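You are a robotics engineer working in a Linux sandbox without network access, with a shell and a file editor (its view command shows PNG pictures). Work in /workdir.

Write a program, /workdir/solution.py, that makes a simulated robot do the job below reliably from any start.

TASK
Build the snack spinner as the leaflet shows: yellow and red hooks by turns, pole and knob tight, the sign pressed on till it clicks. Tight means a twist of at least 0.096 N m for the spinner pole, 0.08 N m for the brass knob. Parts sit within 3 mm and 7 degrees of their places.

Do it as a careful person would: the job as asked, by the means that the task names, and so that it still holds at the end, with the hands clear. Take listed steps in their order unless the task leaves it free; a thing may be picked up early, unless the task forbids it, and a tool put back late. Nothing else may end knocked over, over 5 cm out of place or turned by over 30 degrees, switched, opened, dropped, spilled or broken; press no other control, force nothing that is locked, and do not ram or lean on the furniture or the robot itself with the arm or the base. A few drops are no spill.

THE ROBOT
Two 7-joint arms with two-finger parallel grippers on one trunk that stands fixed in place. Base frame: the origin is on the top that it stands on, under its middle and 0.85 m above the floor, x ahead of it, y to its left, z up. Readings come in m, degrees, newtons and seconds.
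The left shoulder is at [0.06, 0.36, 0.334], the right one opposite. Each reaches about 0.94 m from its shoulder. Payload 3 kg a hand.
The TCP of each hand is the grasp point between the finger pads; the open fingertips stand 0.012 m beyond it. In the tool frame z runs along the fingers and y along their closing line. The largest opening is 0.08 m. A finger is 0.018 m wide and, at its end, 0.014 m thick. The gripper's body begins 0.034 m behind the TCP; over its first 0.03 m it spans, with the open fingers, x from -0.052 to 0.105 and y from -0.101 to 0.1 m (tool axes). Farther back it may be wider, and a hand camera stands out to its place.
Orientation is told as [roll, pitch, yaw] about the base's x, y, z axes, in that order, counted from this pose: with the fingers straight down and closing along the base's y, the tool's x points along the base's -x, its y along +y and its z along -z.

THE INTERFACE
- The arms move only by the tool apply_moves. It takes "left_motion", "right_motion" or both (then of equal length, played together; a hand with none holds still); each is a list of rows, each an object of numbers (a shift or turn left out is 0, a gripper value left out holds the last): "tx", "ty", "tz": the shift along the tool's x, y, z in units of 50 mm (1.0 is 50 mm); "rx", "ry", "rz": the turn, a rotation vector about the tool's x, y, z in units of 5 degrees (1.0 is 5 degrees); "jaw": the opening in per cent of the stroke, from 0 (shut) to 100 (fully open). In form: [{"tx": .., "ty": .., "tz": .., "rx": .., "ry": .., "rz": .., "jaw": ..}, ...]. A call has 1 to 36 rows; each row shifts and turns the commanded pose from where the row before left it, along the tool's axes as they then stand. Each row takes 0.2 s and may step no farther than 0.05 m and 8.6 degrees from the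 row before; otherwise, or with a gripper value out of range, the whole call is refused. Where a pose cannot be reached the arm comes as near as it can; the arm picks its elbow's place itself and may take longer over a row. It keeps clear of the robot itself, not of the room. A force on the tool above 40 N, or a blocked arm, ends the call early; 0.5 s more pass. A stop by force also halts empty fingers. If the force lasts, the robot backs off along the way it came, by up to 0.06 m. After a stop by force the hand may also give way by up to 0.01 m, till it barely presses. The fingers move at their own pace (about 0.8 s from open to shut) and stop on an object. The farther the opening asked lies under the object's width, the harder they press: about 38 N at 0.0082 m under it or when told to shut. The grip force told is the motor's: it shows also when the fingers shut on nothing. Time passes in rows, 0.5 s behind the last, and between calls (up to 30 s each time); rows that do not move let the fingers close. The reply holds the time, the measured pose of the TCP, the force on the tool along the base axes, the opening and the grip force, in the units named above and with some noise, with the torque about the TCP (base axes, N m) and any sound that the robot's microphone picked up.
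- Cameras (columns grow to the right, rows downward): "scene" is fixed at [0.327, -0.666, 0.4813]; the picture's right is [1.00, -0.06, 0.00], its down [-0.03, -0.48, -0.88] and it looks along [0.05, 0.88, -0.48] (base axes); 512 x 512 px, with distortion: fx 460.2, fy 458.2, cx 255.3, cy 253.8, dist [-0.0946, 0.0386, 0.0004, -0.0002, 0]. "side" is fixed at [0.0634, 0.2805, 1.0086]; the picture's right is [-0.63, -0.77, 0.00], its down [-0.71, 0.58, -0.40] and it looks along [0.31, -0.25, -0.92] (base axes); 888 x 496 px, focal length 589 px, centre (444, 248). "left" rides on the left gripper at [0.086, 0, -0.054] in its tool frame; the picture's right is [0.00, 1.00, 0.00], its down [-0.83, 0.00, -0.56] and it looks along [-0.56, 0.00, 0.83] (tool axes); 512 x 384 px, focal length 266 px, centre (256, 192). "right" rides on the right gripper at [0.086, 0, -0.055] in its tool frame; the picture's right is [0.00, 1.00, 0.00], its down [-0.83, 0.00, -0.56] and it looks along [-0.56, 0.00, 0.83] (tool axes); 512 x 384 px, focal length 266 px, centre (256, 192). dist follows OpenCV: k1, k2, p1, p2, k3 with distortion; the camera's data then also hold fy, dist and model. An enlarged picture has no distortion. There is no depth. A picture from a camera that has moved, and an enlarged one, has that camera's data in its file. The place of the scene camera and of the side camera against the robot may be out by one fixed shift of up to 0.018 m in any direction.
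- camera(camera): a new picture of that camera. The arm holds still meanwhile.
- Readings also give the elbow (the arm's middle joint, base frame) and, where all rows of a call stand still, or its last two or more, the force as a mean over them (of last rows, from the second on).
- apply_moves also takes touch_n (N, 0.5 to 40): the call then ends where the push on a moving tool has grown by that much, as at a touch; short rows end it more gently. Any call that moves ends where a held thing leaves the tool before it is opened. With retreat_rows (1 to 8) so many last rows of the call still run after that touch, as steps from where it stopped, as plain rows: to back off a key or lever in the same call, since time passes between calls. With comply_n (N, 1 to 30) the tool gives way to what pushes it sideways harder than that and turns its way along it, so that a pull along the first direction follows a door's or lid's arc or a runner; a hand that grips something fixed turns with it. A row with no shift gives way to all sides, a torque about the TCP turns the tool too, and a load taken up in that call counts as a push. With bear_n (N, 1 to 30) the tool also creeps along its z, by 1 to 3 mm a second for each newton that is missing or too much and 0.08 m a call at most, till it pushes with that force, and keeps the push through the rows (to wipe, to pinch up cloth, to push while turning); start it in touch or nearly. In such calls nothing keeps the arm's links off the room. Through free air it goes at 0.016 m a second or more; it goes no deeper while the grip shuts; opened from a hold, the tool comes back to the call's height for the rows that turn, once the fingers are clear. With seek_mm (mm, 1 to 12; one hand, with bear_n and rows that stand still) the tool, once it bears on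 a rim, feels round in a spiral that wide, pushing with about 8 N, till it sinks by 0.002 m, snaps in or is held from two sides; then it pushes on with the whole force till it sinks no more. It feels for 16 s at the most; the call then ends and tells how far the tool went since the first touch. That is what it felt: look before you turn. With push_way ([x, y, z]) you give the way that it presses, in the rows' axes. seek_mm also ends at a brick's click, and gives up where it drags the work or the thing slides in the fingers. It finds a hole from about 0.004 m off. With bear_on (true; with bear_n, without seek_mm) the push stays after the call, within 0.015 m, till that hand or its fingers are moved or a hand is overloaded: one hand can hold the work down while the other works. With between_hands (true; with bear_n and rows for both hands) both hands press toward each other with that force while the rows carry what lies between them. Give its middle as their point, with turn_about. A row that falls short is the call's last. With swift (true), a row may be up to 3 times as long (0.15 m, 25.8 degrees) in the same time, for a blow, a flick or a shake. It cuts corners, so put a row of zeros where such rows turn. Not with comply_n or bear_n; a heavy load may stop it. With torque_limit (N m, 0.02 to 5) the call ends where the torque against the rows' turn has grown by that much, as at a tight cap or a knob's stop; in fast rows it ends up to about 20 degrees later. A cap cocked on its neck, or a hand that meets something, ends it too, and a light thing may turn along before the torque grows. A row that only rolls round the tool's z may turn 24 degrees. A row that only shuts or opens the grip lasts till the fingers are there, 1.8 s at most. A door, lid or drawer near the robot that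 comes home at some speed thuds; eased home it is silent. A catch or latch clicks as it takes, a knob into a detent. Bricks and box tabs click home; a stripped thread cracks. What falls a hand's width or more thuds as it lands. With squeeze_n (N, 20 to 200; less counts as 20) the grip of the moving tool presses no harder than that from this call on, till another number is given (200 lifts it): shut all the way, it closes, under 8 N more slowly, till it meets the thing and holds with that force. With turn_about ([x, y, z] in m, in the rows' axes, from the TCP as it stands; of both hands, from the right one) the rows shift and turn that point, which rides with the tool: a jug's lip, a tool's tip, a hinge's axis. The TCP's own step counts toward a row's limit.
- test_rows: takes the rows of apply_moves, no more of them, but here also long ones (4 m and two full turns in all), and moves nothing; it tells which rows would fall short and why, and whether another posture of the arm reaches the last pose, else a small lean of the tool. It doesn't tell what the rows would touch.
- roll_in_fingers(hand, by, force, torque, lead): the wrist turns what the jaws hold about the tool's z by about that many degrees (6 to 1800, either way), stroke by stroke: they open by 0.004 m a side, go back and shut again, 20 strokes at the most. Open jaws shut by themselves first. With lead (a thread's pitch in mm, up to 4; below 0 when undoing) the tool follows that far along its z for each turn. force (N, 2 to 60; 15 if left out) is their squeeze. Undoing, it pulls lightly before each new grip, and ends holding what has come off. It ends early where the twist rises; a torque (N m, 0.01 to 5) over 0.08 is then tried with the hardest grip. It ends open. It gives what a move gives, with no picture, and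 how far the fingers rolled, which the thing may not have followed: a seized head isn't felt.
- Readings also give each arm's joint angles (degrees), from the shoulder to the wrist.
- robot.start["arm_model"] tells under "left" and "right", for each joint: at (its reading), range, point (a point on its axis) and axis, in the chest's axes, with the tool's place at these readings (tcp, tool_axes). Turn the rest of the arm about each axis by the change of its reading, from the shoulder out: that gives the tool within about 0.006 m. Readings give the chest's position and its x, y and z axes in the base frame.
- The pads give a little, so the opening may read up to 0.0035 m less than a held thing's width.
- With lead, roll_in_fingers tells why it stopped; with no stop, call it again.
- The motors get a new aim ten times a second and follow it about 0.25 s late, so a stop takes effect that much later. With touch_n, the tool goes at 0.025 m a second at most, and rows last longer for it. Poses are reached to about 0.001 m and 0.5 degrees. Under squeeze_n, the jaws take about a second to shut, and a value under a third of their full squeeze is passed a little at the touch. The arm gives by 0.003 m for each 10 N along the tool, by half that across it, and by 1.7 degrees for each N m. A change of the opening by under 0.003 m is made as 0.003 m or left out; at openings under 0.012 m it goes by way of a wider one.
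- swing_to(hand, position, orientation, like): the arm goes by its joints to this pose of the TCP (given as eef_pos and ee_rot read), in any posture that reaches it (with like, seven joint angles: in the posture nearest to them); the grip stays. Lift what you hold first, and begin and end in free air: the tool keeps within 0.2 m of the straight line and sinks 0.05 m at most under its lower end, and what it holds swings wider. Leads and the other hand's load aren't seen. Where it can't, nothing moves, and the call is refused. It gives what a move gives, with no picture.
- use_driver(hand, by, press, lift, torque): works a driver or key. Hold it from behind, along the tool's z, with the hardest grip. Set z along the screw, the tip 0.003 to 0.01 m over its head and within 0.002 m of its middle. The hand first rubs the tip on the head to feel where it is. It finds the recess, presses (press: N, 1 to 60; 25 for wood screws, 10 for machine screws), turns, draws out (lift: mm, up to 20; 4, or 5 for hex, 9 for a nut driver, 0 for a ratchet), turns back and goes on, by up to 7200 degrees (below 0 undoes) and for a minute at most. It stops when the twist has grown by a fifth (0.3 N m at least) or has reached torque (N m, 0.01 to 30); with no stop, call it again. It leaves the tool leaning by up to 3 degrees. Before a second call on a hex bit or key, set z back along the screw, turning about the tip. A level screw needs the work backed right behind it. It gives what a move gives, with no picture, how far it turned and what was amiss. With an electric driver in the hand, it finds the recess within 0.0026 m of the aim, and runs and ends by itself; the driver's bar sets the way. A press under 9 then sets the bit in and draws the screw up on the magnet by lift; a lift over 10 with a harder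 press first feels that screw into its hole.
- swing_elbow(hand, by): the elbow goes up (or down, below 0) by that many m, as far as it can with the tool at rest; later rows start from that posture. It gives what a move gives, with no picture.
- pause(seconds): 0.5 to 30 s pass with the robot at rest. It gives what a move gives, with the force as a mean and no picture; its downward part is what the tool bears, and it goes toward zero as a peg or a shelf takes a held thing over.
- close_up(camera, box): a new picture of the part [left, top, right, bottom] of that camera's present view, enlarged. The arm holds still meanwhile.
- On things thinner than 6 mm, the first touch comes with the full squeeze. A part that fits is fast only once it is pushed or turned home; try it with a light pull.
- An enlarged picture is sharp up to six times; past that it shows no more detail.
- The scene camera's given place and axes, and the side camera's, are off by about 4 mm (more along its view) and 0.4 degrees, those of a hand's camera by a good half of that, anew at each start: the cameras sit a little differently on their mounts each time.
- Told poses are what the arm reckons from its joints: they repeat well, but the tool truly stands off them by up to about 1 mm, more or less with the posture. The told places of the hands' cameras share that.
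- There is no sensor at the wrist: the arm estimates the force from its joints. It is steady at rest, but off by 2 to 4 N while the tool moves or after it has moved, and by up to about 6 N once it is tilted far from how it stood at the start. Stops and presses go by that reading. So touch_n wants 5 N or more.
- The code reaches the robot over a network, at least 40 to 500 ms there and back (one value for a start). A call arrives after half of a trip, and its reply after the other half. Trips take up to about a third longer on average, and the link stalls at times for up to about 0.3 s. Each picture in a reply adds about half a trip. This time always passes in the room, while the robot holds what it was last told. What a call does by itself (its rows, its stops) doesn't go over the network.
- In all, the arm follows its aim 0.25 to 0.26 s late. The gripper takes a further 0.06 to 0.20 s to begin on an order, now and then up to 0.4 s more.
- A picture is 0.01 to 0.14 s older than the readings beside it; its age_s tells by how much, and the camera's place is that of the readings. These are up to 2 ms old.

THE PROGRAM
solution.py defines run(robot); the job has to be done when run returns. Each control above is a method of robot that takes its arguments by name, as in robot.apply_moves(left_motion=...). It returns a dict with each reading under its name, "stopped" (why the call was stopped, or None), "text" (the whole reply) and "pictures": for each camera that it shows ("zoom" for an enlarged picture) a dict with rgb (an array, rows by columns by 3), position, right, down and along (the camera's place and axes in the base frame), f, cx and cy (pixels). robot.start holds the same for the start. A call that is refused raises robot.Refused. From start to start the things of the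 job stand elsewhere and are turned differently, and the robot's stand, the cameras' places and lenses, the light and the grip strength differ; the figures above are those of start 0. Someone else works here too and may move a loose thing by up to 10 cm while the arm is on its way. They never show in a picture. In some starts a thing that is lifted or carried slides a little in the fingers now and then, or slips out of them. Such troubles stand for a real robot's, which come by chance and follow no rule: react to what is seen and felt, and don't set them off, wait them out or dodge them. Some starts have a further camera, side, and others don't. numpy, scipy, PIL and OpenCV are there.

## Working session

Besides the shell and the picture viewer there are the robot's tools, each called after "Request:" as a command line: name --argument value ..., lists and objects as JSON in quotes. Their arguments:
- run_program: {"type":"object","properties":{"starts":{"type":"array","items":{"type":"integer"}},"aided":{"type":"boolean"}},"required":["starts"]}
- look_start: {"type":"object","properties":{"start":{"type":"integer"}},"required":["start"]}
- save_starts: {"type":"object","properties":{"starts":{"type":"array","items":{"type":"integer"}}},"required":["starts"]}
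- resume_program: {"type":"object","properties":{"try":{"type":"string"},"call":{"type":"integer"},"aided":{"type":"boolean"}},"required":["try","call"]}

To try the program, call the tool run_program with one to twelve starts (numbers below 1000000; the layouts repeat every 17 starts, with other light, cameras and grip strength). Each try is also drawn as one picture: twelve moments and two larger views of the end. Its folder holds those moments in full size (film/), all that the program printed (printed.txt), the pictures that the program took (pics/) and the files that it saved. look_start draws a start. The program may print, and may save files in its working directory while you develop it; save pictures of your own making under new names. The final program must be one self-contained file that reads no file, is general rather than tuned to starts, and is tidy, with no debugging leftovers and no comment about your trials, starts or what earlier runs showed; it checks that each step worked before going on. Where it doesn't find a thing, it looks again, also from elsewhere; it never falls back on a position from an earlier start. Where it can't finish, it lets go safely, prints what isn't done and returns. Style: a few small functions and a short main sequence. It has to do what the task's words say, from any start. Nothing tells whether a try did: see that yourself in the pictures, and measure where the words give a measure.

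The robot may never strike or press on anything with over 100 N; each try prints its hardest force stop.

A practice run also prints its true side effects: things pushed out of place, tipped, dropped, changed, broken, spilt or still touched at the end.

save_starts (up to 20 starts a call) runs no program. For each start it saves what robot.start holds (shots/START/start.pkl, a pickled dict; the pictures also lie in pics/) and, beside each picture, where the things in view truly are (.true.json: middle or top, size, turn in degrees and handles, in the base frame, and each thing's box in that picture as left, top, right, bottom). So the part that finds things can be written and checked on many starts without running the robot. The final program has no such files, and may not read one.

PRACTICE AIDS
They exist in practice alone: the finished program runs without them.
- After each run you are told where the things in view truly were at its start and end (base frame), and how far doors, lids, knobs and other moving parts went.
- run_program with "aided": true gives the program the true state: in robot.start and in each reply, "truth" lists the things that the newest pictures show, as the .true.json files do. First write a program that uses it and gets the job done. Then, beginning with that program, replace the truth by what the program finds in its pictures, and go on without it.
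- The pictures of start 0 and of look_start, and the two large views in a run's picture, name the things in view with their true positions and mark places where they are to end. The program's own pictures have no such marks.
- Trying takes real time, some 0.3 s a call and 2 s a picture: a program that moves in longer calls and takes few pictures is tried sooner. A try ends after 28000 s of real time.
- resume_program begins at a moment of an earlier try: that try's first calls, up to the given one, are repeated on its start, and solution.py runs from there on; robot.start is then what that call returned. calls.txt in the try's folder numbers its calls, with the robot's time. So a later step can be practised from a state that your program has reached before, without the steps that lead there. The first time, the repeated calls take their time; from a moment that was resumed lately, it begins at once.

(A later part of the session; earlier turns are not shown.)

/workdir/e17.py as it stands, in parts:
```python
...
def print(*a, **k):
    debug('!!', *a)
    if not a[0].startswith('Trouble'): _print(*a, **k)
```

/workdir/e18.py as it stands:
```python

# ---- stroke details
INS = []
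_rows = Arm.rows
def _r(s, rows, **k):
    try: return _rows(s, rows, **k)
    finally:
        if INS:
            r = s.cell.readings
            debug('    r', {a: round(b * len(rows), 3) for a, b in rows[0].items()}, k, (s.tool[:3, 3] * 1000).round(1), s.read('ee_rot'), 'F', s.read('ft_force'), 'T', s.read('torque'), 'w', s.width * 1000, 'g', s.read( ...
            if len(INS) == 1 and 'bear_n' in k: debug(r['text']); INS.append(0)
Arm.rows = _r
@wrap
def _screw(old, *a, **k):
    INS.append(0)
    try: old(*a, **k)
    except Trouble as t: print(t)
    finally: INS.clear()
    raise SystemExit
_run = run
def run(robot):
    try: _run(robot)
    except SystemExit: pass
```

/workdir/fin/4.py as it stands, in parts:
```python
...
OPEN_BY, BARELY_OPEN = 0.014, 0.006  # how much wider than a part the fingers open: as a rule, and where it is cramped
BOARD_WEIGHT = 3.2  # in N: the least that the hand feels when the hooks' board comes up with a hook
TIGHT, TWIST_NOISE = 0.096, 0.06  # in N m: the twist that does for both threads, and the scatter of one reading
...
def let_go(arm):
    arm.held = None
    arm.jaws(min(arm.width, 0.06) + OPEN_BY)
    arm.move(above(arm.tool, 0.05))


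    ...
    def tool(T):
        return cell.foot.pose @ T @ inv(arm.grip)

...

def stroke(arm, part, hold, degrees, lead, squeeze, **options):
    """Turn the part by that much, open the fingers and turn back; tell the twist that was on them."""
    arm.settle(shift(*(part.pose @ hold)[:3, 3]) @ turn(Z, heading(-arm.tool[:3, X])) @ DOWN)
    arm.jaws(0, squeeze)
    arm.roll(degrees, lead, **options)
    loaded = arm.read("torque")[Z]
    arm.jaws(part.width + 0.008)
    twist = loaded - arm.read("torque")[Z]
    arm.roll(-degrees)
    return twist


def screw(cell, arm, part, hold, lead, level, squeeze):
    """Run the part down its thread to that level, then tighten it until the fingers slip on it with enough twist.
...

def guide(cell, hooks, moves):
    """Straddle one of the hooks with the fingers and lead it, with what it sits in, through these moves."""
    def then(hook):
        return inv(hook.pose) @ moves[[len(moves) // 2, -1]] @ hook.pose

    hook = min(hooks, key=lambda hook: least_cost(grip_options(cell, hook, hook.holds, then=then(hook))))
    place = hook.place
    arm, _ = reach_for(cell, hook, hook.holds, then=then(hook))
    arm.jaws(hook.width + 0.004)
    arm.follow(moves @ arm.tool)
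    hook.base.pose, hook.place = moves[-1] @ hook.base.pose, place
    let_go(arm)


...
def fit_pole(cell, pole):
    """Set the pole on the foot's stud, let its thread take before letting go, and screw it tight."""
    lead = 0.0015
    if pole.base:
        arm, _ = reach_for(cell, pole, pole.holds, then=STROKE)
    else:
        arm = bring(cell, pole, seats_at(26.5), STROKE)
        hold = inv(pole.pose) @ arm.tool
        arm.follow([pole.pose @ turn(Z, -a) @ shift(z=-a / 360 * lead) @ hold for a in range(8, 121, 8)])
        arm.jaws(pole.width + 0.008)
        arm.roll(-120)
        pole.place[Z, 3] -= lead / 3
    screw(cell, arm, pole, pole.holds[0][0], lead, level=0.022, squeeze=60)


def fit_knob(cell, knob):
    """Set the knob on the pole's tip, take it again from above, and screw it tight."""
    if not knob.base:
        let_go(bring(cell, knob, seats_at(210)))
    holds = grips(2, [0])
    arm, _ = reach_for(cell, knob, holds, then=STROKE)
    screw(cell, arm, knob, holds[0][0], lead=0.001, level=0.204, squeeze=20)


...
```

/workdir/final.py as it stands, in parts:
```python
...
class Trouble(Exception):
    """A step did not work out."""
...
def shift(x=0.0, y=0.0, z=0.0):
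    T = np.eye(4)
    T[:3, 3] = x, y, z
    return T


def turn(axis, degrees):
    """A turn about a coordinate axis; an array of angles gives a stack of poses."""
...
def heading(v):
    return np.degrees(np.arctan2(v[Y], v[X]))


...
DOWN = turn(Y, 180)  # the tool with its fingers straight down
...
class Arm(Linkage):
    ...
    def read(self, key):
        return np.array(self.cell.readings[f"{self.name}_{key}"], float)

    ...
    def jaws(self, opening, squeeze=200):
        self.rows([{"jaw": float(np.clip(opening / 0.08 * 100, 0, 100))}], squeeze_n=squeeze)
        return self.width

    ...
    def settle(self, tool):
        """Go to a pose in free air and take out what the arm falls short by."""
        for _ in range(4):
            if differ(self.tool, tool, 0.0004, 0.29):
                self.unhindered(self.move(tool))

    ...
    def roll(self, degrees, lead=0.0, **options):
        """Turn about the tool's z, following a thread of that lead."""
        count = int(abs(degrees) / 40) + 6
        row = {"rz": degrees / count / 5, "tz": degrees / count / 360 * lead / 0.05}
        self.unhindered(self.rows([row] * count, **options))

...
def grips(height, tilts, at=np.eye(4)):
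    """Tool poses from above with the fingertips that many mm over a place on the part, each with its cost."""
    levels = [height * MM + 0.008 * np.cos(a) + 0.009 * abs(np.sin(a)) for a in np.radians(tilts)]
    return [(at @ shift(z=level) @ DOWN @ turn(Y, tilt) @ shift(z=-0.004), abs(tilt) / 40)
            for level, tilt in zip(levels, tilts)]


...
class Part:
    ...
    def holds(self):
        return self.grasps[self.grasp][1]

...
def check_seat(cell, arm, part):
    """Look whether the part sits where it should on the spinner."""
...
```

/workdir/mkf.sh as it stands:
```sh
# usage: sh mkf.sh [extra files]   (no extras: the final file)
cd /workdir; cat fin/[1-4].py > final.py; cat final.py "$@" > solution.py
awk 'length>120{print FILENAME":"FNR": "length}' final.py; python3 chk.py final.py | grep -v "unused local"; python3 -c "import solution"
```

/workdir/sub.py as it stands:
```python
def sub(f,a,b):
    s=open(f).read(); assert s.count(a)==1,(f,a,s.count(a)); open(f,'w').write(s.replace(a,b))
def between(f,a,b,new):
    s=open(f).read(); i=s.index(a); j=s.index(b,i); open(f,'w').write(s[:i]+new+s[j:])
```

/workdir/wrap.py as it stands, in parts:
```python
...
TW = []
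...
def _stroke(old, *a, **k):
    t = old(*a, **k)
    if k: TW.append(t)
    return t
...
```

Request:
run_program --starts '[306,209,200]'

```text
start 306: the program ran to its end; ended at 238 s after 190 calls; force stops 0; side effects: none; picture: runs/077_start306/film.png
truly, at the start (base frame, m): spinner foot middle [0.313, 0.119, 0.018], turned -63.0 degrees; bearing ring middle [0.206, -0.225, 0.004], turned 179.0 degrees; spinner hub middle [0.375, -0.047, 0.019], turned -83.0 degrees; yellow hook middle [0.245, 0.354, 0.023], turned -90.0 degrees; yellow hook middle [0.285, 0.354, 0.023], turned -90.0 degrees; red hook middle [0.325, 0.354, 0.023], turned -90.0 degrees; red hook middle [0.365, 0.354, 0.023], turned -90.0 degrees; yellow hook middle [0.405, 0.354, 0.023], turned -90.0 degrees; red hook middle [0.445, 0.354, 0.023], turned -90.0 degrees; spinner pole middle [0.392, -0.176, 0.106], turned -88.0 degrees; brass knob middle [0.23, 0.065, 0.013], turned 87.0 degrees; snack sign middle [0.45, -0.128, 0.042], turned -88.0 degrees; spinner leaflet middle [0.613, 0.038, 0.133], turned -94.0 degrees; hook board middle [0.345, 0.35, 0.011], turned -90.0 degrees; right curtain middle [0.176, 0.723, 0.359], slid to 0.6446 (shut 0.0, open 0.806); bean packet middle [0.18, 0.59, 0.06], turned -90.0 degrees
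truly, at the end (base frame, m): spinner foot middle [0.313, 0.119, 0.018], turned -63.0 degrees; bearing ring middle [0.206, -0.225, 0.004], turned 179.0 degrees; spinner hub middle [0.375, -0.047, 0.019], turned -83.0 degrees; yellow hook middle [0.245, 0.354, 0.023], turned -90.0 degrees; yellow hook middle [0.285, 0.354, 0.023], turned -90.0 degrees; red hook middle [0.325, 0.354, 0.023], turned -90.0 degrees; red hook middle [0.365, 0.354, 0.023], turned -90.0 degrees; yellow hook middle [0.405, 0.354, 0.023], turned -90.0 degrees; red hook middle [0.445, 0.354, 0.023], turned -90.0 degrees; spinner pole middle [0.313, 0.119, 0.118], turned -14.0 degrees; brass knob middle [0.23, 0.065, 0.013], turned 87.0 degrees; snack sign middle [0.45, -0.128, 0.042], turned -88.0 degrees; crown cap middle [0.392, -0.351, 0.273], turned -76.0 degrees; crown cap middle [0.421, -0.485, 0.273], turned -98.0 degrees; crown cap middle [0.49, -0.343, 0.273], turned -52.0 degrees; crown cap middle [0.513, -0.463, 0.273], turned -112.0 degrees
truly, parts that move: right curtain slides from 0 (shut) to 806 (open) mm: 644.6 at the start, 644.6 to 644.6 on the way, 644.6 at the end; ring pull turns from 0 (shut) to 85 (open) degrees: -0 at the start, -0 to -0 on the way, -0 at the end

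start 209: the program ran to its end; ended at 352 s after 226 calls; force stops 0; side effects: none; picture: runs/077_start209/film.png
truly, at the start (base frame, m): spinner foot middle [0.273, 0.144, 0.018], turned 2.0 degrees; bearing ring middle [0.222, -0.131, 0.014], turned -147.0 degrees; spinner hub middle [0.326, -0.095, 0.019], turned 64.0 degrees; yellow hook middle [0.25, 0.356, 0.023], turned -90.0 degrees; yellow hook middle [0.29, 0.356, 0.023], turned -90.0 degrees; red hook middle [0.33, 0.356, 0.023], turned -90.0 degrees; red hook middle [0.37, 0.356, 0.023], turned -90.0 degrees; yellow hook middle [0.41, 0.356, 0.023], turned -90.0 degrees; red hook middle [0.45, 0.356, 0.023], turned -90.0 degrees; spinner pole middle [0.372, -0.218, 0.106], turned -85.0 degrees; brass knob middle [0.092, -0.206, 0.013], turned -12.0 degrees; snack sign middle [0.428, -0.168, 0.042], turned -85.0 degrees; hook board middle [0.35, 0.352, 0.011], turned -90.0 degrees; spinner leaflet middle [0.628, 0.091, 0.133], turned -90.0 degrees; bean packet middle [0.18, 0.59, 0.06], turned -90.0 degrees; right curtain middle [0.175, 0.723, 0.359], slid to 0.6446 (shut 0.0, open 0.806)
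truly, at the end (base frame, m): spinner foot middle [0.273, 0.144, 0.018], turned 2.0 degrees; bearing ring middle [0.222, -0.131, 0.014], turned -147.0 degrees; spinner hub middle [0.326, -0.095, 0.019], turned 64.0 degrees; yellow hook middle [0.25, 0.356, 0.023], turned -90.0 degrees; yellow hook middle [0.29, 0.356, 0.023], turned -90.0 degrees; red hook middle [0.33, 0.356, 0.023], turned -90.0 degrees; red hook middle [0.37, 0.356, 0.023], turned -90.0 degrees; yellow hook middle [0.41, 0.356, 0.023], turned -90.0 degrees; red hook middle [0.45, 0.356, 0.023], turned -90.0 degrees; spinner pole middle [0.273, 0.144, 0.118], turned 96.0 degrees; brass knob middle [0.092, -0.206, 0.013], turned -12.0 degrees; snack sign middle [0.428, -0.168, 0.042], turned -85.0 degrees; crown cap middle [0.392, -0.351, 0.273], turned -76.0 degrees; crown cap middle [0.421, -0.485, 0.273], turned -98.0 degrees; crown cap middle [0.49, -0.343, 0.273], turned -52.0 degrees; crown cap middle [0.513, -0.463, 0.273], turned -112.0 degrees
truly, parts that move: right curtain slides from 0 (shut) to 806 (open) mm: 644.6 at the start, 644.6 to 644.6 on the way, 644.6 at the end; ring pull turns from 0 (shut) to 85 (open) degrees: -0 at the start, -0 to -0 on the way, -0 at the end

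start 200: the program ran to its end; ended at 351 s after 259 calls; force stops 0; side effects: none; picture: runs/077_start200/film.png
truly, at the start (base frame, m): spinner foot middle [0.354, 0.152, 0.018], turned 176.0 degrees; bearing ring middle [0.484, -0.209, 0.004], turned 55.0 degrees; spinner hub middle [0.377, -0.067, 0.021], turned 171.0 degrees; yellow hook middle [0.245, 0.354, 0.023], turned -90.0 degrees; yellow hook middle [0.285, 0.354, 0.023], turned -90.0 degrees; red hook middle [0.325, 0.354, 0.023], turned -90.0 degrees; red hook middle [0.365, 0.354, 0.023], turned -90.0 degrees; yellow hook middle [0.405, 0.354, 0.023], turned -90.0 degrees; red hook middle [0.445, 0.354, 0.023], turned -90.0 degrees; spinner pole middle [0.375, -0.185, 0.106], turned -90.0 degrees; brass knob middle [0.155, -0.126, 0.013], turned -2.0 degrees; snack sign middle [0.435, -0.14, 0.042], turned -90.0 degrees; spinner leaflet middle [0.626, 0.029, 0.133], turned -91.0 degrees; hook board middle [0.345, 0.35, 0.011], turned -90.0 degrees; right curtain middle [0.175, 0.723, 0.359], slid to 0.6446 (shut 0.0, open 0.806); bean packet middle [0.18, 0.59, 0.06], turned -90.0 degrees
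truly, at the end (base frame, m): spinner foot middle [0.353, 0.152, 0.018], turned 176.0 degrees; bearing ring middle [0.484, -0.209, 0.004], turned 55.0 degrees; spinner hub middle [0.377, -0.067, 0.021], turned 171.0 degrees; yellow hook middle [0.245, 0.354, 0.023], turned -90.0 degrees; yellow hook middle [0.285, 0.354, 0.023], turned -90.0 degrees; red hook middle [0.325, 0.354, 0.023], turned -90.0 degrees; red hook middle [0.365, 0.354, 0.023], turned -90.0 degrees; yellow hook middle [0.405, 0.354, 0.023], turned -90.0 degrees; red hook middle [0.445, 0.354, 0.023], turned -90.0 degrees; spinner pole middle [0.353, 0.152, 0.118], turned -90.0 degrees; brass knob middle [0.155, -0.126, 0.013], turned -2.0 degrees; snack sign middle [0.435, -0.14, 0.042], turned -90.0 degrees; crown cap middle [0.392, -0.351, 0.273], turned -76.0 degrees; crown cap middle [0.421, -0.485, 0.273], turned -98.0 degrees; crown cap middle [0.49, -0.343, 0.273], turned -52.0 degrees; crown cap middle [0.513, -0.463, 0.273], turned -112.0 degrees
truly, parts that move: right curtain slides from 0 (shut) to 806 (open) mm: 644.6 at the start, 644.6 to 644.6 on the way, 644.6 at the end; ring pull turns from 0 (shut) to 85 (open) degrees: -0 at the start, -0 to -0 on the way, -0 at the end
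```

```bash
cd /workdir && for s in 306 209 200; do echo == $s; grep twists runs/077_start$s/log.txt; tail -22 runs/077_start$s/log.txt | sed -e "s/np.float64//g; s/'//g" | cut -c1-250; done; grep -A8 -m1 "bear_n" runs/077_start306/log.txt | cut -c1-600 | head -12
```

```text
== 306
  twists [0.22 0.2  0.16 0.27]
    r {rz: 4.8, tz: 0.002} {bear_n: 12} [313.8 120.1 188.2] [-0.2 -0.1 82.9] F [-2.3  3.2 11.6] T [-0.16  0.22  0.33] w 9.9 g 32.3 q [ 17.  15.  45. 128. -16.  43.  -9.] None
    r {jaw: 22.5} {squeeze_n: 200} [313.9 120.1 188.2] [-0.2  0.  82.9] F [0.4 0.5 0.6] T [-0.08  0.22  0.13] w 17.9 g 0.2 q [ 17.  15.  45. 128. -16.  43.  -9.] None
    r {rz: -4.8, tz: -0.0} {} [314.1 119.1 184.4] [  0.    0.1 106.3] F [-0.4  1.   3.8] T [ 0.11  0.09 -0.01] w 17.7 g 0.0 q [ 14.  17.  48. 128. -19.  43. -31.] None
    r {tx: -0.001, ty: -0.006, tz: -0.067, rx: 0.0, ry: -0.02, rz: -0.0} {} [314.4 118.9 186.3] [  0.    0.2 106.2] F [ 0.9 -0.9  0.5] T [0.11 0.04 0.  ] w 17.9 g 0.1 q [ 14.  16.  49. 128. -18.  43. -31.] None
    r {tx: -0.007, ty: -0.001, tz: -0.029, rx: 0.0, ry: -0.04, rz: -0.02} {} [314.3 118.9 188.1] [ -0.2  -0.3 106.2] F [ 1.8 -0.1  1.7] T [ 0.05  0.09 -0.14] w 17.9 g 0.1 q [ 13.  16.  49. 128. -18.  42. -32.] None
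    r {tx: -0.007, ty: -0.003, tz: 0.007, rx: -0.04, ry: 0.06, rz: -0.02} {} [314.3 119.1 188.3] [  0.    0.2 106.2] F [ 0.1  0.3 -0.2] T [ 0.16 -0.11 -0.1 ] w 17.9 g 0.0 q [ 14.  16.  49. 128. -18.  43. -32.] None
    r {tx: -0.003, ty: -0.002, tz: 0.011, rx: 0.0, ry: -0.04, rz: -0.02} {} [314.3 120.2 187.6] [  0.3   0.1 106.5] F [0.  0.8 0.7] T [0.06 0.02 0.12] w 17.9 g 0.1 q [ 14.  16.  49. 127. -18.  43. -32.] None
    r {jaw: 0.0} {squeeze_n: 60} [313.4 120.  187.5] [  0.3   0.1 106.6] F [-4.1 -1.1  2.8] T [ 0.22 -0.06  0.11] w 9.9 g 32.3 q [ 14.  16.  49. 127. -18.  43. -32.] None
    r {rz: 4.8, tz: 0.002} {bear_n: 12} [313.9 121.3 187.3] [ 0.  -0.1 83.2] F [-2.7  0.  11.4] T [-0.09  0.07  0.16] w 9.9 g 32.4 q [ 18.  15.  45. 128. -16.  42. -10.] None
    r {jaw: 22.5} {squeeze_n: 200} [313.8 121.3 187.3] [ 0.  -0.1 83.2] F [-0.6  0.9  1. ] T [0.11 0.02 0.  ] w 17.9 g 0.1 q [ 18.  15.  45. 128. -16.  42. -10.] None
    r {rz: -4.8, tz: -0.0} {} [314.4 120.6 184.6] [  0.   -0.1 106.6] F [1.7 0.7 4.7] T [ 0.22  0.39 -0.05] w 17.9 g 0.6 q [ 14.  17.  48. 128. -18.  43. -32.] None
    r {tx: 0.025, ty: 0.008, tz: -0.063, rx: 0.0, ry: 0.02, rz: 0.0} {} [314.3 118.4 185.5] [  0.    0.  106.5] F [ 0.5 -1.   0.7] T [ 0.26  0.16 -0.05] w 17.9 g 0.1 q [ 14.  16.  48. 128. -18.  43. -32.] None
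    r {tx: -0.016, ty: -0.006, tz: -0.045, rx: -0.0, ry: -0.0, rz: -0.02} {} [314.3 119.6 187.9] [  0.    0.  106.5] F [ 0.2 -1.7  0.7] T [0.32 0.11 0.07] w 17.9 g 0.0 q [ 14.  16.  48. 128. -18.  43. -32.] None
    r {jaw: 0.0} {squeeze_n: 60} [313.8 119.3 188.3] [  0.1   0.  106.6] F [-2.5 -2.2  1.7] T [0.16 0.13 0.12] w 9.9 g 32.1 q [ 14.  16.  48. 128. -18.  43. -32.] None
    r {rz: 4.8, tz: 0.002} {bear_n: 12} [314.  120.4 188.1] [ 0.  -0.2 83. ] F [-3.7 -0.7  8.7] T [0.2  0.1  0.16] w 9.9 g 32.3 q [ 18.  15.  44. 128. -16.  42. -10.] None
    r {jaw: 22.5} {squeeze_n: 200} [313.8 120.4 188.1] [ 0.  -0.2 83. ] F [0.1 0.8 0.4] T [ 0.1   0.05 -0.11] w 17.9 g 0.1 q [ 18.  15.  44. 128. -16.  42. -10.] None
    r {rz: -4.8, tz: -0.0} {} [314.7 119.3 184.7] [  0.    0.  106.7] F [ 0.2 -1.   3.1] T [0.23 0.16 0.02] w 17.9 g 0.5 q [ 15.  16.  48. 128. -18.  42. -32.] None
    r {jaw: 39.875} {squeeze_n: 200} [314.7 119.4 183.4] [  0.    0.  106.7] F [ 0.5 -0.6 -0.5] T [0.18 0.03 0.09] w 32.0 g 0.1 q [ 15.  17.  48. 128. -18.  42. -32.] None
    r {tx: -0.0, ty: 0.0, tz: -1.0, rx: -0.0, ry: -0.0, rz: -0.0} {} [314.9 119.4 234. ] [  0.   -0.1 106.7] F [-0.1 -0.9 -0.3] T [ 0.05  0.3  -0.07] w 32.0 g 0.0 q [ 12.  10.  51. 126. -10.  48. -38.] None
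  locate spinner [0.87] [314.14 119.53   1.25] [-0.3   0.16  0.48] [0. 0. 0.] k26
  locate spinner pole [0.64] [314.33 118.88  21.77] [ 0.2  -0.64 -1.48] [-0.5 -0.3  0. ] k28
  twists [0.22 0.2  0.16 0.27]
== 209
  twists [0.12 0.26 0.15 0.12 0.13 0.19]
    r {rz: -4.8, tz: -0.0} {} [272.  143.4 184.4] [ -0.1  -0.4 122.5] F [ 0.9 -1.4  3.1] T [-0.06  0.4  -0.02] w 18.2 g 0.5 q [  8.  23.  60. 126. -28.  45. -36.] None
    r {tx: 0.001, ty: -0.014, tz: -0.075, rx: -0.02, ry: 0.08, rz: -0.0} {} [272.5 143.3 187.3] [ -0.1   0.1 122.5] F [ 1.6 -1.8  0.1] T [0.12 0.34 0.01] w 17.8 g 0.1 q [  8.  22.  60. 126. -28.  46. -36.] None
    r {tx: -0.005, ty: -0.006, tz: -0.017, rx: -0.02, ry: -0.02, rz: 0.0} {} [272.8 144.  187.6] [  0.    0.1 122.5] F [ 1.2 -1.8 -0.1] T [0.26 0.15 0.04] w 17.8 g 0.1 q [  8.  22.  60. 126. -28.  46. -36.] None
    r {tx: 0.003, ty: 0.006, tz: -0.011, rx: -0.0, ry: -0.02, rz: 0.0} {} [273.1 144.3 189.1] [ -0.1   0.1 122.5] F [ 1.8 -2.  -0.2] T [ 0.27  0.18 -0.01] w 17.8 g 0.0 q [  8.  22.  60. 126. -28.  46. -36.] None
    r {tx: 0.005, ty: 0.015, tz: 0.019, rx: -0.02, ry: -0.02, rz: 0.0} {} [272.2 143.9 187.7] [  0.4   0.  122.5] F [ 1.6 -0.6  0.2] T [ 0.07  0.14 -0.08] w 17.8 g 0.1 q [  8.  23.  60. 126. -27.  46. -36.] None
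    r {jaw: 0.0} {squeeze_n: 60} [272.8 143.  187.9] [  0.4   0.1 122.4] F [ 3.2 -0.3  0.1] T [ 0.12 -0.01 -0.02] w 10.1 g 31.8 q [  8.  22.  60. 126. -27.  46. -37.] None
    r {rz: 4.8, tz: 0.002} {bear_n: 12} [272.3 144.1 187.7] [ 0.  -0.1 98.9] F [ 2.3 -0.2 11.8] T [-0.22 -0.13  0.09] w 10.1 g 32.0 q [ 12.  20.  56. 126. -24.  44. -15.] None
    r {jaw: 22.5} {squeeze_n: 200} [272.2 144.1 187.6] [ 0.1 -0.1 98.9] F [1.8 0.8 0. ] T [-0.13  0.14 -0.04] w 17.8 g 0.2 q [ 12.  20.  56. 126. -24.  44. -16.] None
    r {rz: -4.8, tz: -0.0} {} [272.4 143.  184.6] [  0.4   0.  122.8] F [4.1 0.3 2.7] T [0.03 0.08 0.03] w 18.2 g 0.6 q [  9.  22.  59. 126. -27.  46. -37.] None
    r {tx: -0.009, ty: -0.011, tz: -0.071, rx: 0.08, ry: 0.0, rz: 0.0} {} [272.8 143.9 186.1] [ -0.1   0.1 122.8] F [ 2.3  0.8 -0.1] T [-0.1   0.21 -0.03] w 17.8 g 0.1 q [  9.  22.  59. 126. -27.  45. -37.] None
    r {tx: 0.002, ty: 0.005, tz: -0.041, rx: -0.02, ry: -0.02, rz: 0.0} {} [272.2 143.7 188.5] [ -0.1   0.1 122.8] F [ 2.1  0.  -0.2] T [-0.04  0.13 -0.01] w 17.8 g 0.1 q [  9.  22.  60. 126. -27.  46. -37.] None
    r {tx: 0.005, ty: -0.007, tz: 0.007, rx: -0.02, ry: -0.02, rz: 0.0} {} [272.  143.8 188.5] [ -0.1   0.1 122.8] F [ 2.   0.  -0.1] T [-0.04  0.14  0.  ] w 17.8 g 0.1 q [  9.  22.  60. 126. -27.  46. -37.] None
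    r {tx: 0.009, ty: -0.009, tz: 0.007, rx: -0.02, ry: -0.02, rz: 0.0} {} [273.7 143.4 187.5] [  0.3  -0.5 122.8] F [ 1.   0.  -0.4] T [ 0.12  0.1  -0.1 ] w 17.8 g 0.0 q [  8.  22.  60. 126. -26.  45. -38.] None
    r {jaw: 0.0} {squeeze_n: 60} [273.2 143.2 187.4] [  0.3  -0.5 122.8] F [-0.9 -1.3 -0.3] T [ 0.11  0.22 -0.18] w 10.1 g 31.9 q [  8.  22.  60. 126. -26.  45. -38.] None
    r {rz: 4.8, tz: 0.002} {bear_n: 12} [272.6 143.7 186.9] [ 0.1 -0.4 99. ] F [-0.5 -3.1  9.7] T [-0.02  0.01  0.22] w 10.1 g 32.4 q [ 13.  20.  55. 127. -23.  44. -16.] None
    r {jaw: 22.5} {squeeze_n: 200} [272.5 143.7 186.8] [ 0.2 -0.4 98.9] F [ 1.8 -1.1 -0.4] T [-0.06  0.15  0.03] w 17.8 g 0.0 q [ 13.  20.  55. 127. -23.  44. -16.] None
    r {rz: -4.8, tz: -0.0} {} [272.5 144.2 184.6] [  0.   -0.6 122.6] F [1.2 0.1 3.4] T [0.1  0.3  0.11] w 18.2 g 0.9 q [  9.  22.  58. 126. -26.  44. -37.] None
    r {jaw: 40.25} {squeeze_n: 200} [272.7 144.3 184.5] [  0.   -0.6 122.5] F [ 2.7  0.  -1.2] T [0.04 0.27 0.06] w 31.8 g 0.2 q [  9.  22.  58. 126. -26.  44. -37.] None
    r {tx: -0.01, ty: 0.0, tz: -1.0, rx: -0.0, ry: 0.0, rz: 0.0} {} [273.3 143.1 232.3] [  0.   -0.6 122.5] F [ 0.8 -1.6 -0.1] T [0.11 0.05 0.07] w 31.8 g 0.1 q [  3.  16.  65. 125. -18.  49. -43.] None
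  locate spinner [0.87] [272.73 144.38   0.92] [ 0.08  0.51 -0.23] [-0. -0.  0.] k27
  locate spinner pole [0.55] [272.69 144.35  21.19] [-0.04 -0.01 -1.73] [-0.2 -0.1  0. ] k29
  twists [0.12 0.26 0.15 0.12 0.13 0.19]
== 200
  twists [0.17 0.13 0.09 0.1  0.14 0.13 0.13 0.11 0.18 0.18 0.19 0.15]
    r {jaw: 22.5} {squeeze_n: 200} [354.1 152.  187.2] [  -0.4    0.7 -155.1] F [ 0.4 -3.5  0.5] T [0.3  0.07 0.03] w 17.9 g 0.1 q [  23.   22.   39.  118.  -20.   46. -132.] None
    r {rz: -4.8, tz: -0.0} {} [353.1 152.5 184.5] [  -0.1    0.2 -131.4] F [-2.5 -4.5  7.1] T [0.23 0.07 0.09] w 17.7 g 0.0 q [  19.   24.   43.  117.  -22.   47. -153.] None
    r {tx: 0.001, ty: 0.023, tz: -0.065, rx: -0.02, ry: -0.04, rz: 0.0} {} [355.3 150.4 184.7] [  -0.2    0.2 -131.5] F [ 0.4 -2.4  0.2] T [0.14 0.07 0.09] w 17.9 g 0.0 q [  19.   24.   43.  118.  -22.   47. -154.] None
    r {tx: 0.003, ty: -0.038, tz: -0.061, rx: -0.04, ry: -0.04, rz: -0.02} {} [354.5 151.8 188.1] [   0.2   -0.2 -131.6] F [ 0.  -2.6 -0.5] T [0.2  0.02 0.03] w 17.9 g 0.0 q [  19.   24.   43.  117.  -22.   48. -154.] None
    r {tx: -0.007, ty: -0.007, tz: 0.007, rx: 0.04, ry: 0.04, rz: -0.04} {} [353.4 152.  188. ] [  -0.1    0.2 -131. ] F [ 0.6 -2.4  0.1] T [0.18 0.   0.  ] w 17.9 g 0.1 q [  19.   24.   44.  117.  -22.   47. -154.] None
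    r {tx: 0.004, ty: 0.012, tz: 0.005, rx: -0.02, ry: -0.04, rz: 0.08} {} [354.6 151.9 188.1] [  -0.1    0.2 -131.5] F [-0.3 -2.7  0.8] T [ 0.16 -0.18 -0.02] w 17.9 g 0.0 q [  19.   24.   43.  117.  -22.   47. -154.] None
    r {jaw: 0.0} {squeeze_n: 68} [354.1 152.3 188.1] [   0.    -0.2 -131.6] F [-1.  -0.4  0.8] T [ 0.1  -0.08 -0.06] w 9.9 g 32.6 q [  19.   24.   43.  117.  -22.   48. -154.] None
    r {rz: 4.8, tz: 0.002} {bear_n: 12} [354.7 152.8 187.8] [   0.     0.3 -155.1] F [-0.7 -3.1 11.3] T [0.12 0.11 0.3 ] w 9.9 g 31.9 q [  22.   23.   39.  117.  -20.   46. -132.] None
    r {jaw: 22.5} {squeeze_n: 200} [354.8 152.7 187.8] [  -0.1    0.3 -155.1] F [-0.5 -2.3  1.2] T [0.14 0.   0.11] w 17.9 g 0.0 q [  22.   23.   39.  117.  -20.   46. -132.] None
    r {rz: -4.8, tz: -0.0} {} [354.5 152.3 184.5] [   0.1    0.1 -131.7] F [-1.4 -1.2  5.2] T [ 0.09 -0.17 -0.01] w 17.9 g 0.1 q [  19.   24.   43.  117.  -23.   47. -153.] None
    r {tx: -0.015, ty: -0.0, tz: -0.065, rx: 0.02, ry: -0.02, rz: -0.0} {} [353.7 150.9 185.7] [   0.1    0.  -131.7] F [ 0.  -0.8  0.2] T [0.09 0.01 0.03] w 17.9 g 0.1 q [  19.   24.   44.  117.  -23.   47. -153.] None
    r {tx: 0.017, ty: -0.007, tz: -0.041, rx: 0.02, ry: -0.0, rz: 0.0} {} [353.7 151.9 188. ] [  -0.2   -0.3 -131.7] F [-1.  -1.2 -0.5] T [ 0.1  -0.05 -0.06] w 17.9 g 0.0 q [  18.   24.   44.  117.  -22.   48. -153.] None
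    r {tx: 0.002, ty: 0.006, tz: 0.005, rx: -0.04, ry: 0.06, rz: -0.0} {} [353.7 151.9 187.9] [   0.1    0.  -131.8] F [-1.  -1.4 -0.4] T [ 0.12 -0.06 -0.05] w 17.9 g 0.0 q [  19.   24.   44.  117.  -22.   47. -153.] None
    r {jaw: 0.0} {squeeze_n: 70} [353.6 151.9 187.9] [   0.1    0.  -131.8] F [-1.4 -1.2 -0.3] T [ 0.12 -0.05 -0.06] w 9.9 g 32.3 q [  19.   24.   44.  117.  -22.   47. -153.] None
    r {rz: 4.8, tz: 0.002} {bear_n: 12} [354.7 152.8 187.5] [   0.     0.4 -155.2] F [ 1.9 -3.3  8.9] T [0.23 0.3  0.17] w 9.9 g 31.5 q [  22.   23.   40.  117.  -20.   46. -131.] None
    r {jaw: 22.5} {squeeze_n: 200} [354.8 152.8 187.5] [  -0.1    0.4 -155.3] F [ 0.9 -2.3 -0.2] T [0.26 0.15 0.02] w 17.9 g 0.1 q [  22.   23.   40.  117.  -20.   46. -131.] None
    r {rz: -4.8, tz: -0.0} {} [353.9 152.5 184.5] [   0.     0.1 -131.4] F [-1.7 -3.3  5.5] T [ 0.2   0.08 -0.15] w 17.9 g 0.2 q [  18.   24.   44.  117.  -23.   47. -153.] None
    r {jaw: 39.875} {squeeze_n: 200} [354.  152.4 184.5] [  -0.1    0.1 -131.5] F [ 0.6 -2.1  0. ] T [ 0.19  0.03 -0.08] w 32.0 g 0.1 q [  18.   24.   44.  117.  -23.   47. -153.] None
    r {tx: 0.002, ty: -0.002, tz: -1.0, rx: 0.0, ry: 0.0, rz: 0.0} {} [354.  152.2 232.1] [  -0.1    0.1 -131.5] F [ 0.2 -0.9 -0.2] T [-0.03  0.04  0.02] w 32.0 g 0.2 q [  16.   20.   47.  116.  -18.   52. -156.] None
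  locate spinner [0.89] [354.29 151.38   0.88] [ 0.35 -0.32  0.13] [-0. -0. -0.] k26
  locate spinner pole [0.62] [354.04 151.46  21.76] [-0.25  0.07 -1.13] [-0.  -0.2  0. ] k28
  twists [0.17 0.13 0.09 0.1  0.14 0.13 0.13 0.11 0.18 0.18 0.19 0.15]
    r {'rz': 4.8, 'tz': 0.002} {'bear_n': 12} [314.  119.7 187.3] [-0.2 -0.1 82.6] F [-2.6 -0.5 11.7] T [0.06 0.12 0.12] w 9.9 g 31.9 q [ 17.  15.  46. 128. -16.  42.  -9.] None
time_s: 198.6
left_eef_pos: [0.3209, 0.3602, 0.6645]
left_ee_rot: [22.1, -20.5, -49.1]
left_ft_force: [0.7, 2.5, 0.6]
left_torque: [-0.28, -0.06, 0.03]
left_width: 0.0
left_grip_force: 22.2
left_joint angles: [0.9, -59.9, -0.3, 125.0, -0.7, 85.1, -44.4]
```

```bash
cd /workdir && cat > solution.py <<'EOF'
import numpy as np
np.set_printoptions(suppress=True, linewidth=200, precision=3)
def run(robot):
    R = dict(robot.start)
    h = min(("left", "right"), key=lambda n: R[n + "_eef_pos"][2])
    print(h, R[h + "_eef_pos"], R[h + "_ee_rot"], R[h + "_width"], R[h + "_joint angles"], R["time_s"])
EOF
cat runs/076_start306/calls.txt | awk '{printf "%s:%s ", $1,$2} END{print ""}' | cut -c1-200; tail -125 runs/076_start306/calls.txt | awk '{printf "%s:%.1f ", $1,$2-t; t=$2} END{print ""}'
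```

```text
1:2.8 2:2.9 3:3.0 4:6.7 5:6.8 6:6.9 7:8.3 8:9.7 9:11.3 10:12.7 11:12.8 12:13.7 13:14.7 14:15.5 15:15.6 16:16.4 17:18.5 18:18.6 19:19.1 20:21.1 21:21.9 22:21.9 23:23.6 24:26.2 25:28.7 26:30.8 27:31.4 2
216:285.7 217:1.8 218:0.8 219:0.9 220:0.8 221:0.7 222:0.8 223:1.0 224:1.7 225:1.9 226:1.8 227:1.0 228:1.7 229:1.4 230:1.9 231:1.0 232:1.7 233:1.8 234:1.8 235:1.0 236:1.7 237:1.4 238:1.8 239:1.2 240:1.8 241:1.3 242:1.8 243:1.0 244:1.9 245:1.8 246:1.8 247:1.0 248:1.8 249:1.4 250:1.7 251:1.0 252:1.8 253:1.9 254:1.7 255:1.2 256:1.8 257:1.8 258:1.8 259:1.2 260:1.8 261:1.4 262:1.8 263:1.0 264:1.8 265:1.4 266:1.7 267:1.0 268:1.8 269:1.4 270:1.7 271:1.4 272:1.8 273:1.4 274:1.9 275:1.0 276:1.8 277:1.4 278:2.0 279:0.9 280:2.0 281:1.8 282:1.8 283:0.9 284:1.8 285:1.4 286:1.8 287:1.2 288:1.7 289:1.9 290:1.8 291:1.2 292:1.7 293:1.9 294:1.8 295:1.0 296:1.7 297:1.8 298:1.8 299:1.0 300:1.8 301:1.8 302:1.8 303:1.7 304:0.9 305:0.1 306:1.4 307:1.8 308:1.4 309:1.8 310:1.3 311:1.8 312:1.0 313:1.7 314:1.4 315:1.8 316:1.5 317:1.7 318:1.4 319:1.8 320:1.4 321:1.7 322:1.4 323:0.1 324:1.0 325:1.4 326:1.7 327:1.4 328:1.8 329:1.4 330:1.7 331:1.5 332:1.8 333:1.4 334:1.7 335:1.4 336:1.8 337:1.4 338:1.7 339:1.9 340:1.9 
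```

Request:
resume_program --try "075_start306" --call 221

```text
start 306: the program ran to its end; ended at 291 s after 0 calls; force stops 0; side effects: none; picture: runs/078_start306/film.png
truly, at the start (base frame, m): spinner foot middle [0.313, 0.119, 0.018], turned -63.0 degrees; bearing ring middle [0.206, -0.225, 0.004], turned 179.0 degrees; spinner hub middle [0.375, -0.047, 0.019], turned -83.0 degrees; yellow hook middle [0.245, 0.354, 0.023], turned -90.0 degrees; yellow hook middle [0.285, 0.354, 0.023], turned -90.0 degrees; red hook middle [0.325, 0.354, 0.023], turned -90.0 degrees; red hook middle [0.365, 0.354, 0.023], turned -90.0 degrees; yellow hook middle [0.405, 0.354, 0.023], turned -90.0 degrees; red hook middle [0.445, 0.354, 0.023], turned -90.0 degrees; spinner pole middle [0.392, -0.176, 0.106], turned -88.0 degrees; brass knob middle [0.23, 0.065, 0.013], turned 87.0 degrees; snack sign middle [0.45, -0.128, 0.042], turned -88.0 degrees; spinner leaflet middle [0.613, 0.038, 0.133], turned -94.0 degrees; hook board middle [0.345, 0.35, 0.011], turned -90.0 degrees; right curtain middle [0.176, 0.723, 0.359], slid to 0.6446 (shut 0.0, open 0.806); bean packet middle [0.18, 0.59, 0.06], turned -90.0 degrees
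truly, at the end (base frame, m): spinner foot middle [0.313, 0.118, 0.018], turned -63.0 degrees; bearing ring middle [0.206, -0.225, 0.004], turned 179.0 degrees; spinner hub middle [0.375, -0.047, 0.019], turned -83.0 degrees; yellow hook middle [0.245, 0.354, 0.023], turned -90.0 degrees; yellow hook middle [0.285, 0.354, 0.023], turned -90.0 degrees; red hook middle [0.325, 0.354, 0.023], turned -90.0 degrees; red hook middle [0.365, 0.354, 0.023], turned -90.0 degrees; yellow hook middle [0.405, 0.354, 0.023], turned -90.0 degrees; red hook middle [0.445, 0.354, 0.023], turned -90.0 degrees; spinner pole middle [0.313, 0.118, 0.118], turned -125.0 degrees; brass knob middle [0.23, 0.065, 0.013], turned 85.0 degrees; snack sign middle [0.45, -0.128, 0.042], turned -88.0 degrees; hook board middle [0.345, 0.35, 0.011], turned -90.0 degrees; pole board middle [0.36, -0.132, 0.011], turned -88.0 degrees; spinner leaflet middle [0.613, 0.038, 0.133], turned -94.0 degrees
truly, parts that move: right curtain slides from 0 (shut) to 806 (open) mm: 644.6 at the start, 644.6 to 644.6 on the way, 644.6 at the end
right [0.3126, 0.1187, 0.1912] [0.0, -0.1, 106.5] 0.0179 [18.8, 14.0, 43.7, 128.0, -14.1, 42.6, -34.4] 290.7
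```

```bash
cd /workdir && awk '$2>1660 && $2<1790' runs/075_start301/calls.txt | awk '{printf "%s:%s:%s ", $1,$2,substr($4,1,5)} END{print ""}' | cut -c1-2500; ls runs/075_start301/ runs/075_start301/film | head -40
```

```text
1141:1660.3:apply 1142:1663.3:swing 1143:1665.2:swing 1144:1666.9:swing 1145:1668.4:swing 1146:1668.5:close 1147:1668.6:close 1148:1670.5:apply 1149:1670.6:close 1150:1671.8:apply 1151:1671.8:close 1152:1681.5:apply 1153:1681.6:close 1154:1681.7:close 1155:1681.8:close 1156:1684.4:apply 1157:1684.4:close 1158:1700.6:apply 1159:1701.4:apply 1160:1702.2:apply 1161:1702.9:apply 1162:1703.7:apply 1163:1704.5:apply 1164:1705.2:apply 1165:1706.0:apply 1166:1706.8:apply 1167:1707.5:apply 1168:1708.3:apply 1169:1709.1:apply 1170:1709.9:apply 1171:1710.7:apply 1172:1711.4:apply 1173:1712.4:apply 1174:1714.2:apply 1175:1714.2:close 1176:1714.3:close 1177:1725.8:apply 1178:1726.9:swing 1179:1728.4:swing 1180:1729.6:swing 1181:1729.6:close 1182:1731.4:apply 1183:1732.1:apply 1184:1732.9:apply 1185:1733.7:apply 1186:1733.7:close 1187:1737.2:apply 1188:1738.4:apply 1189:1739.1:apply 1190:1740.7:apply 1191:1742.1:apply 1192:1743.2:apply 1193:1746.0:swing 1194:1747.6:swing 1195:1748.8:swing 1196:1750.7:swing 1197:1752.7:apply 1198:1755.2:swing 1199:1755.3:camer 1200:1755.6:close 1201:1759.8:swing 1202:1759.9:close 1203:1763.0:apply 1204:1766.8:swing 1205:1766.9:camer 1206:1767.9:close 1207:1770.9:swing 1208:1772.3:swing 1209:1773.5:swing 1210:1775.0:apply 1211:1777.0:swing 1212:1777.1:camer 1213:1789.0:close 
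runs/075_start301/:
calls.txt
film
film.png
pics
printed.txt
solution.py

runs/075_start301/film:
00_0s.png
01_56s.png
02_98s.png
03_218s.png
04_356s.png
05_585s.png
06_800s.png
07_1120s.png
08_1381s.png
09_1703s.png
10_1993s.png
11_2412s.png
```

```bash
cd /workdir && python3 - <<'EOF'
from sub import *
between('fin/4.py', 'def stroke(', 'def guide(', '''def stroke(arm, place, width, degrees, lead=0.0, squeeze=20, **options):
    """Grip there from above, turn by that much, open the fingers and turn back; tell the twist that was on them."""
    arm.settle(shift(*place[:3, 3]) @ turn(Z, heading(-arm.tool[:3, X])) @ DOWN)
    arm.jaws(0, squeeze)
    arm.roll(degrees, lead, **options)
    loaded = arm.read("torque")[Z]
    arm.jaws(width + LOOSE_BY)
    twist = loaded - arm.read("torque")[Z]
    arm.roll(-degrees)
    return twist


def run_down(arm, part, hold, lead, level):
    """Screw the part down its thread to that level."""
    while part.place[Z, 3] > level + lead / 20:
        stroke(arm, part.pose @ hold, part.width, 120, lead)
        part.place[Z, 3] -= lead / 3
    part.place[Z, 3] = level


def tighten(cell, arm, part, hold, width):
    """Turn the part until the fingers slip on it with enough twist.

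    The strokes are short and press on the part, so that the foot neither turns nor wanders.
    """
    twists = []
    for k in range(30):
        twists.append(stroke(arm, part.pose @ hold, width, 24, squeeze=20 + 2 * max(0, k - 6), bear_n=12))
        if any(np.mean(twists[-n:]) > TIGHT + 2.5 * TWIST_NOISE / n ** 0.5 for n in range(4, k + 2)):
            let_go(arm)
            part.place = shift(z=part.place[Z, 3])
            return check_seat(cell, arm, part)
    raise Trouble(f"the {part.name} does not get tight")


''')
sub('fin/4.py', '''    """Set the pole on the foot's stud, let its thread take before letting go, and screw it tight."""''',
 '''    """Set the pole on the foot's stud, let its thread take before letting go, and tighten it by its wide collar."""''')
sub('fin/4.py', '''    lead = 0.0015
''', '''    lead, collar = 0.0015, 0.0278
''')
sub('fin/4.py', 'arm.jaws(pole.width + 0.008)', 'arm.jaws(pole.width + LOOSE_BY)')
sub('fin/4.py', '''    screw(cell, arm, pole, pole.holds[0][0], lead, level=0.022, squeeze=60)
''', '''    run_down(arm, pole, pole.holds[0][0], lead, level=0.022)
    arm.jaws(collar + LOOSE_BY)
    tighten(cell, arm, pole, grips(145.5, [0])[0][0], collar)
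''')
sub('fin/4.py', '''    screw(cell, arm, knob, holds[0][0], lead=0.001, level=0.204, squeeze=20)
''', '''    run_down(arm, knob, holds[0][0], lead=0.001, level=0.204)
    tighten(cell, arm, knob, holds[0][0], knob.width)
''')
sub('fin/4.py', 'BOARD_WEIGHT =', 'LOOSE_BY = 0.008  # how much wider they open to turn back between two strokes\nBOARD_WEIGHT =')
sub('wrap.py', 'def _screw(', 'def _tighten(')
sub('wrap.py', "if k: TW", "if 'bear_n' in k: TW")
sub('e18.py', 'def _screw(', 'def _tighten(')
EOF
grep -n "def stroke\|def guide\|screw(" fin/4.py; sh mkf.sh wrap.py e18.py
```

```text
237:def stroke(arm, place, width, degrees, lead=0.0, squeeze=20, **options):
272:def guide(cell, hooks, moves):
[(19, 'scan'), (19, 'take'), (20, 'fit'), (20, 'line_up'), (21, '__init__'), (21, 'postures'), (22, 'hand_over'), (25, 'route')]
```

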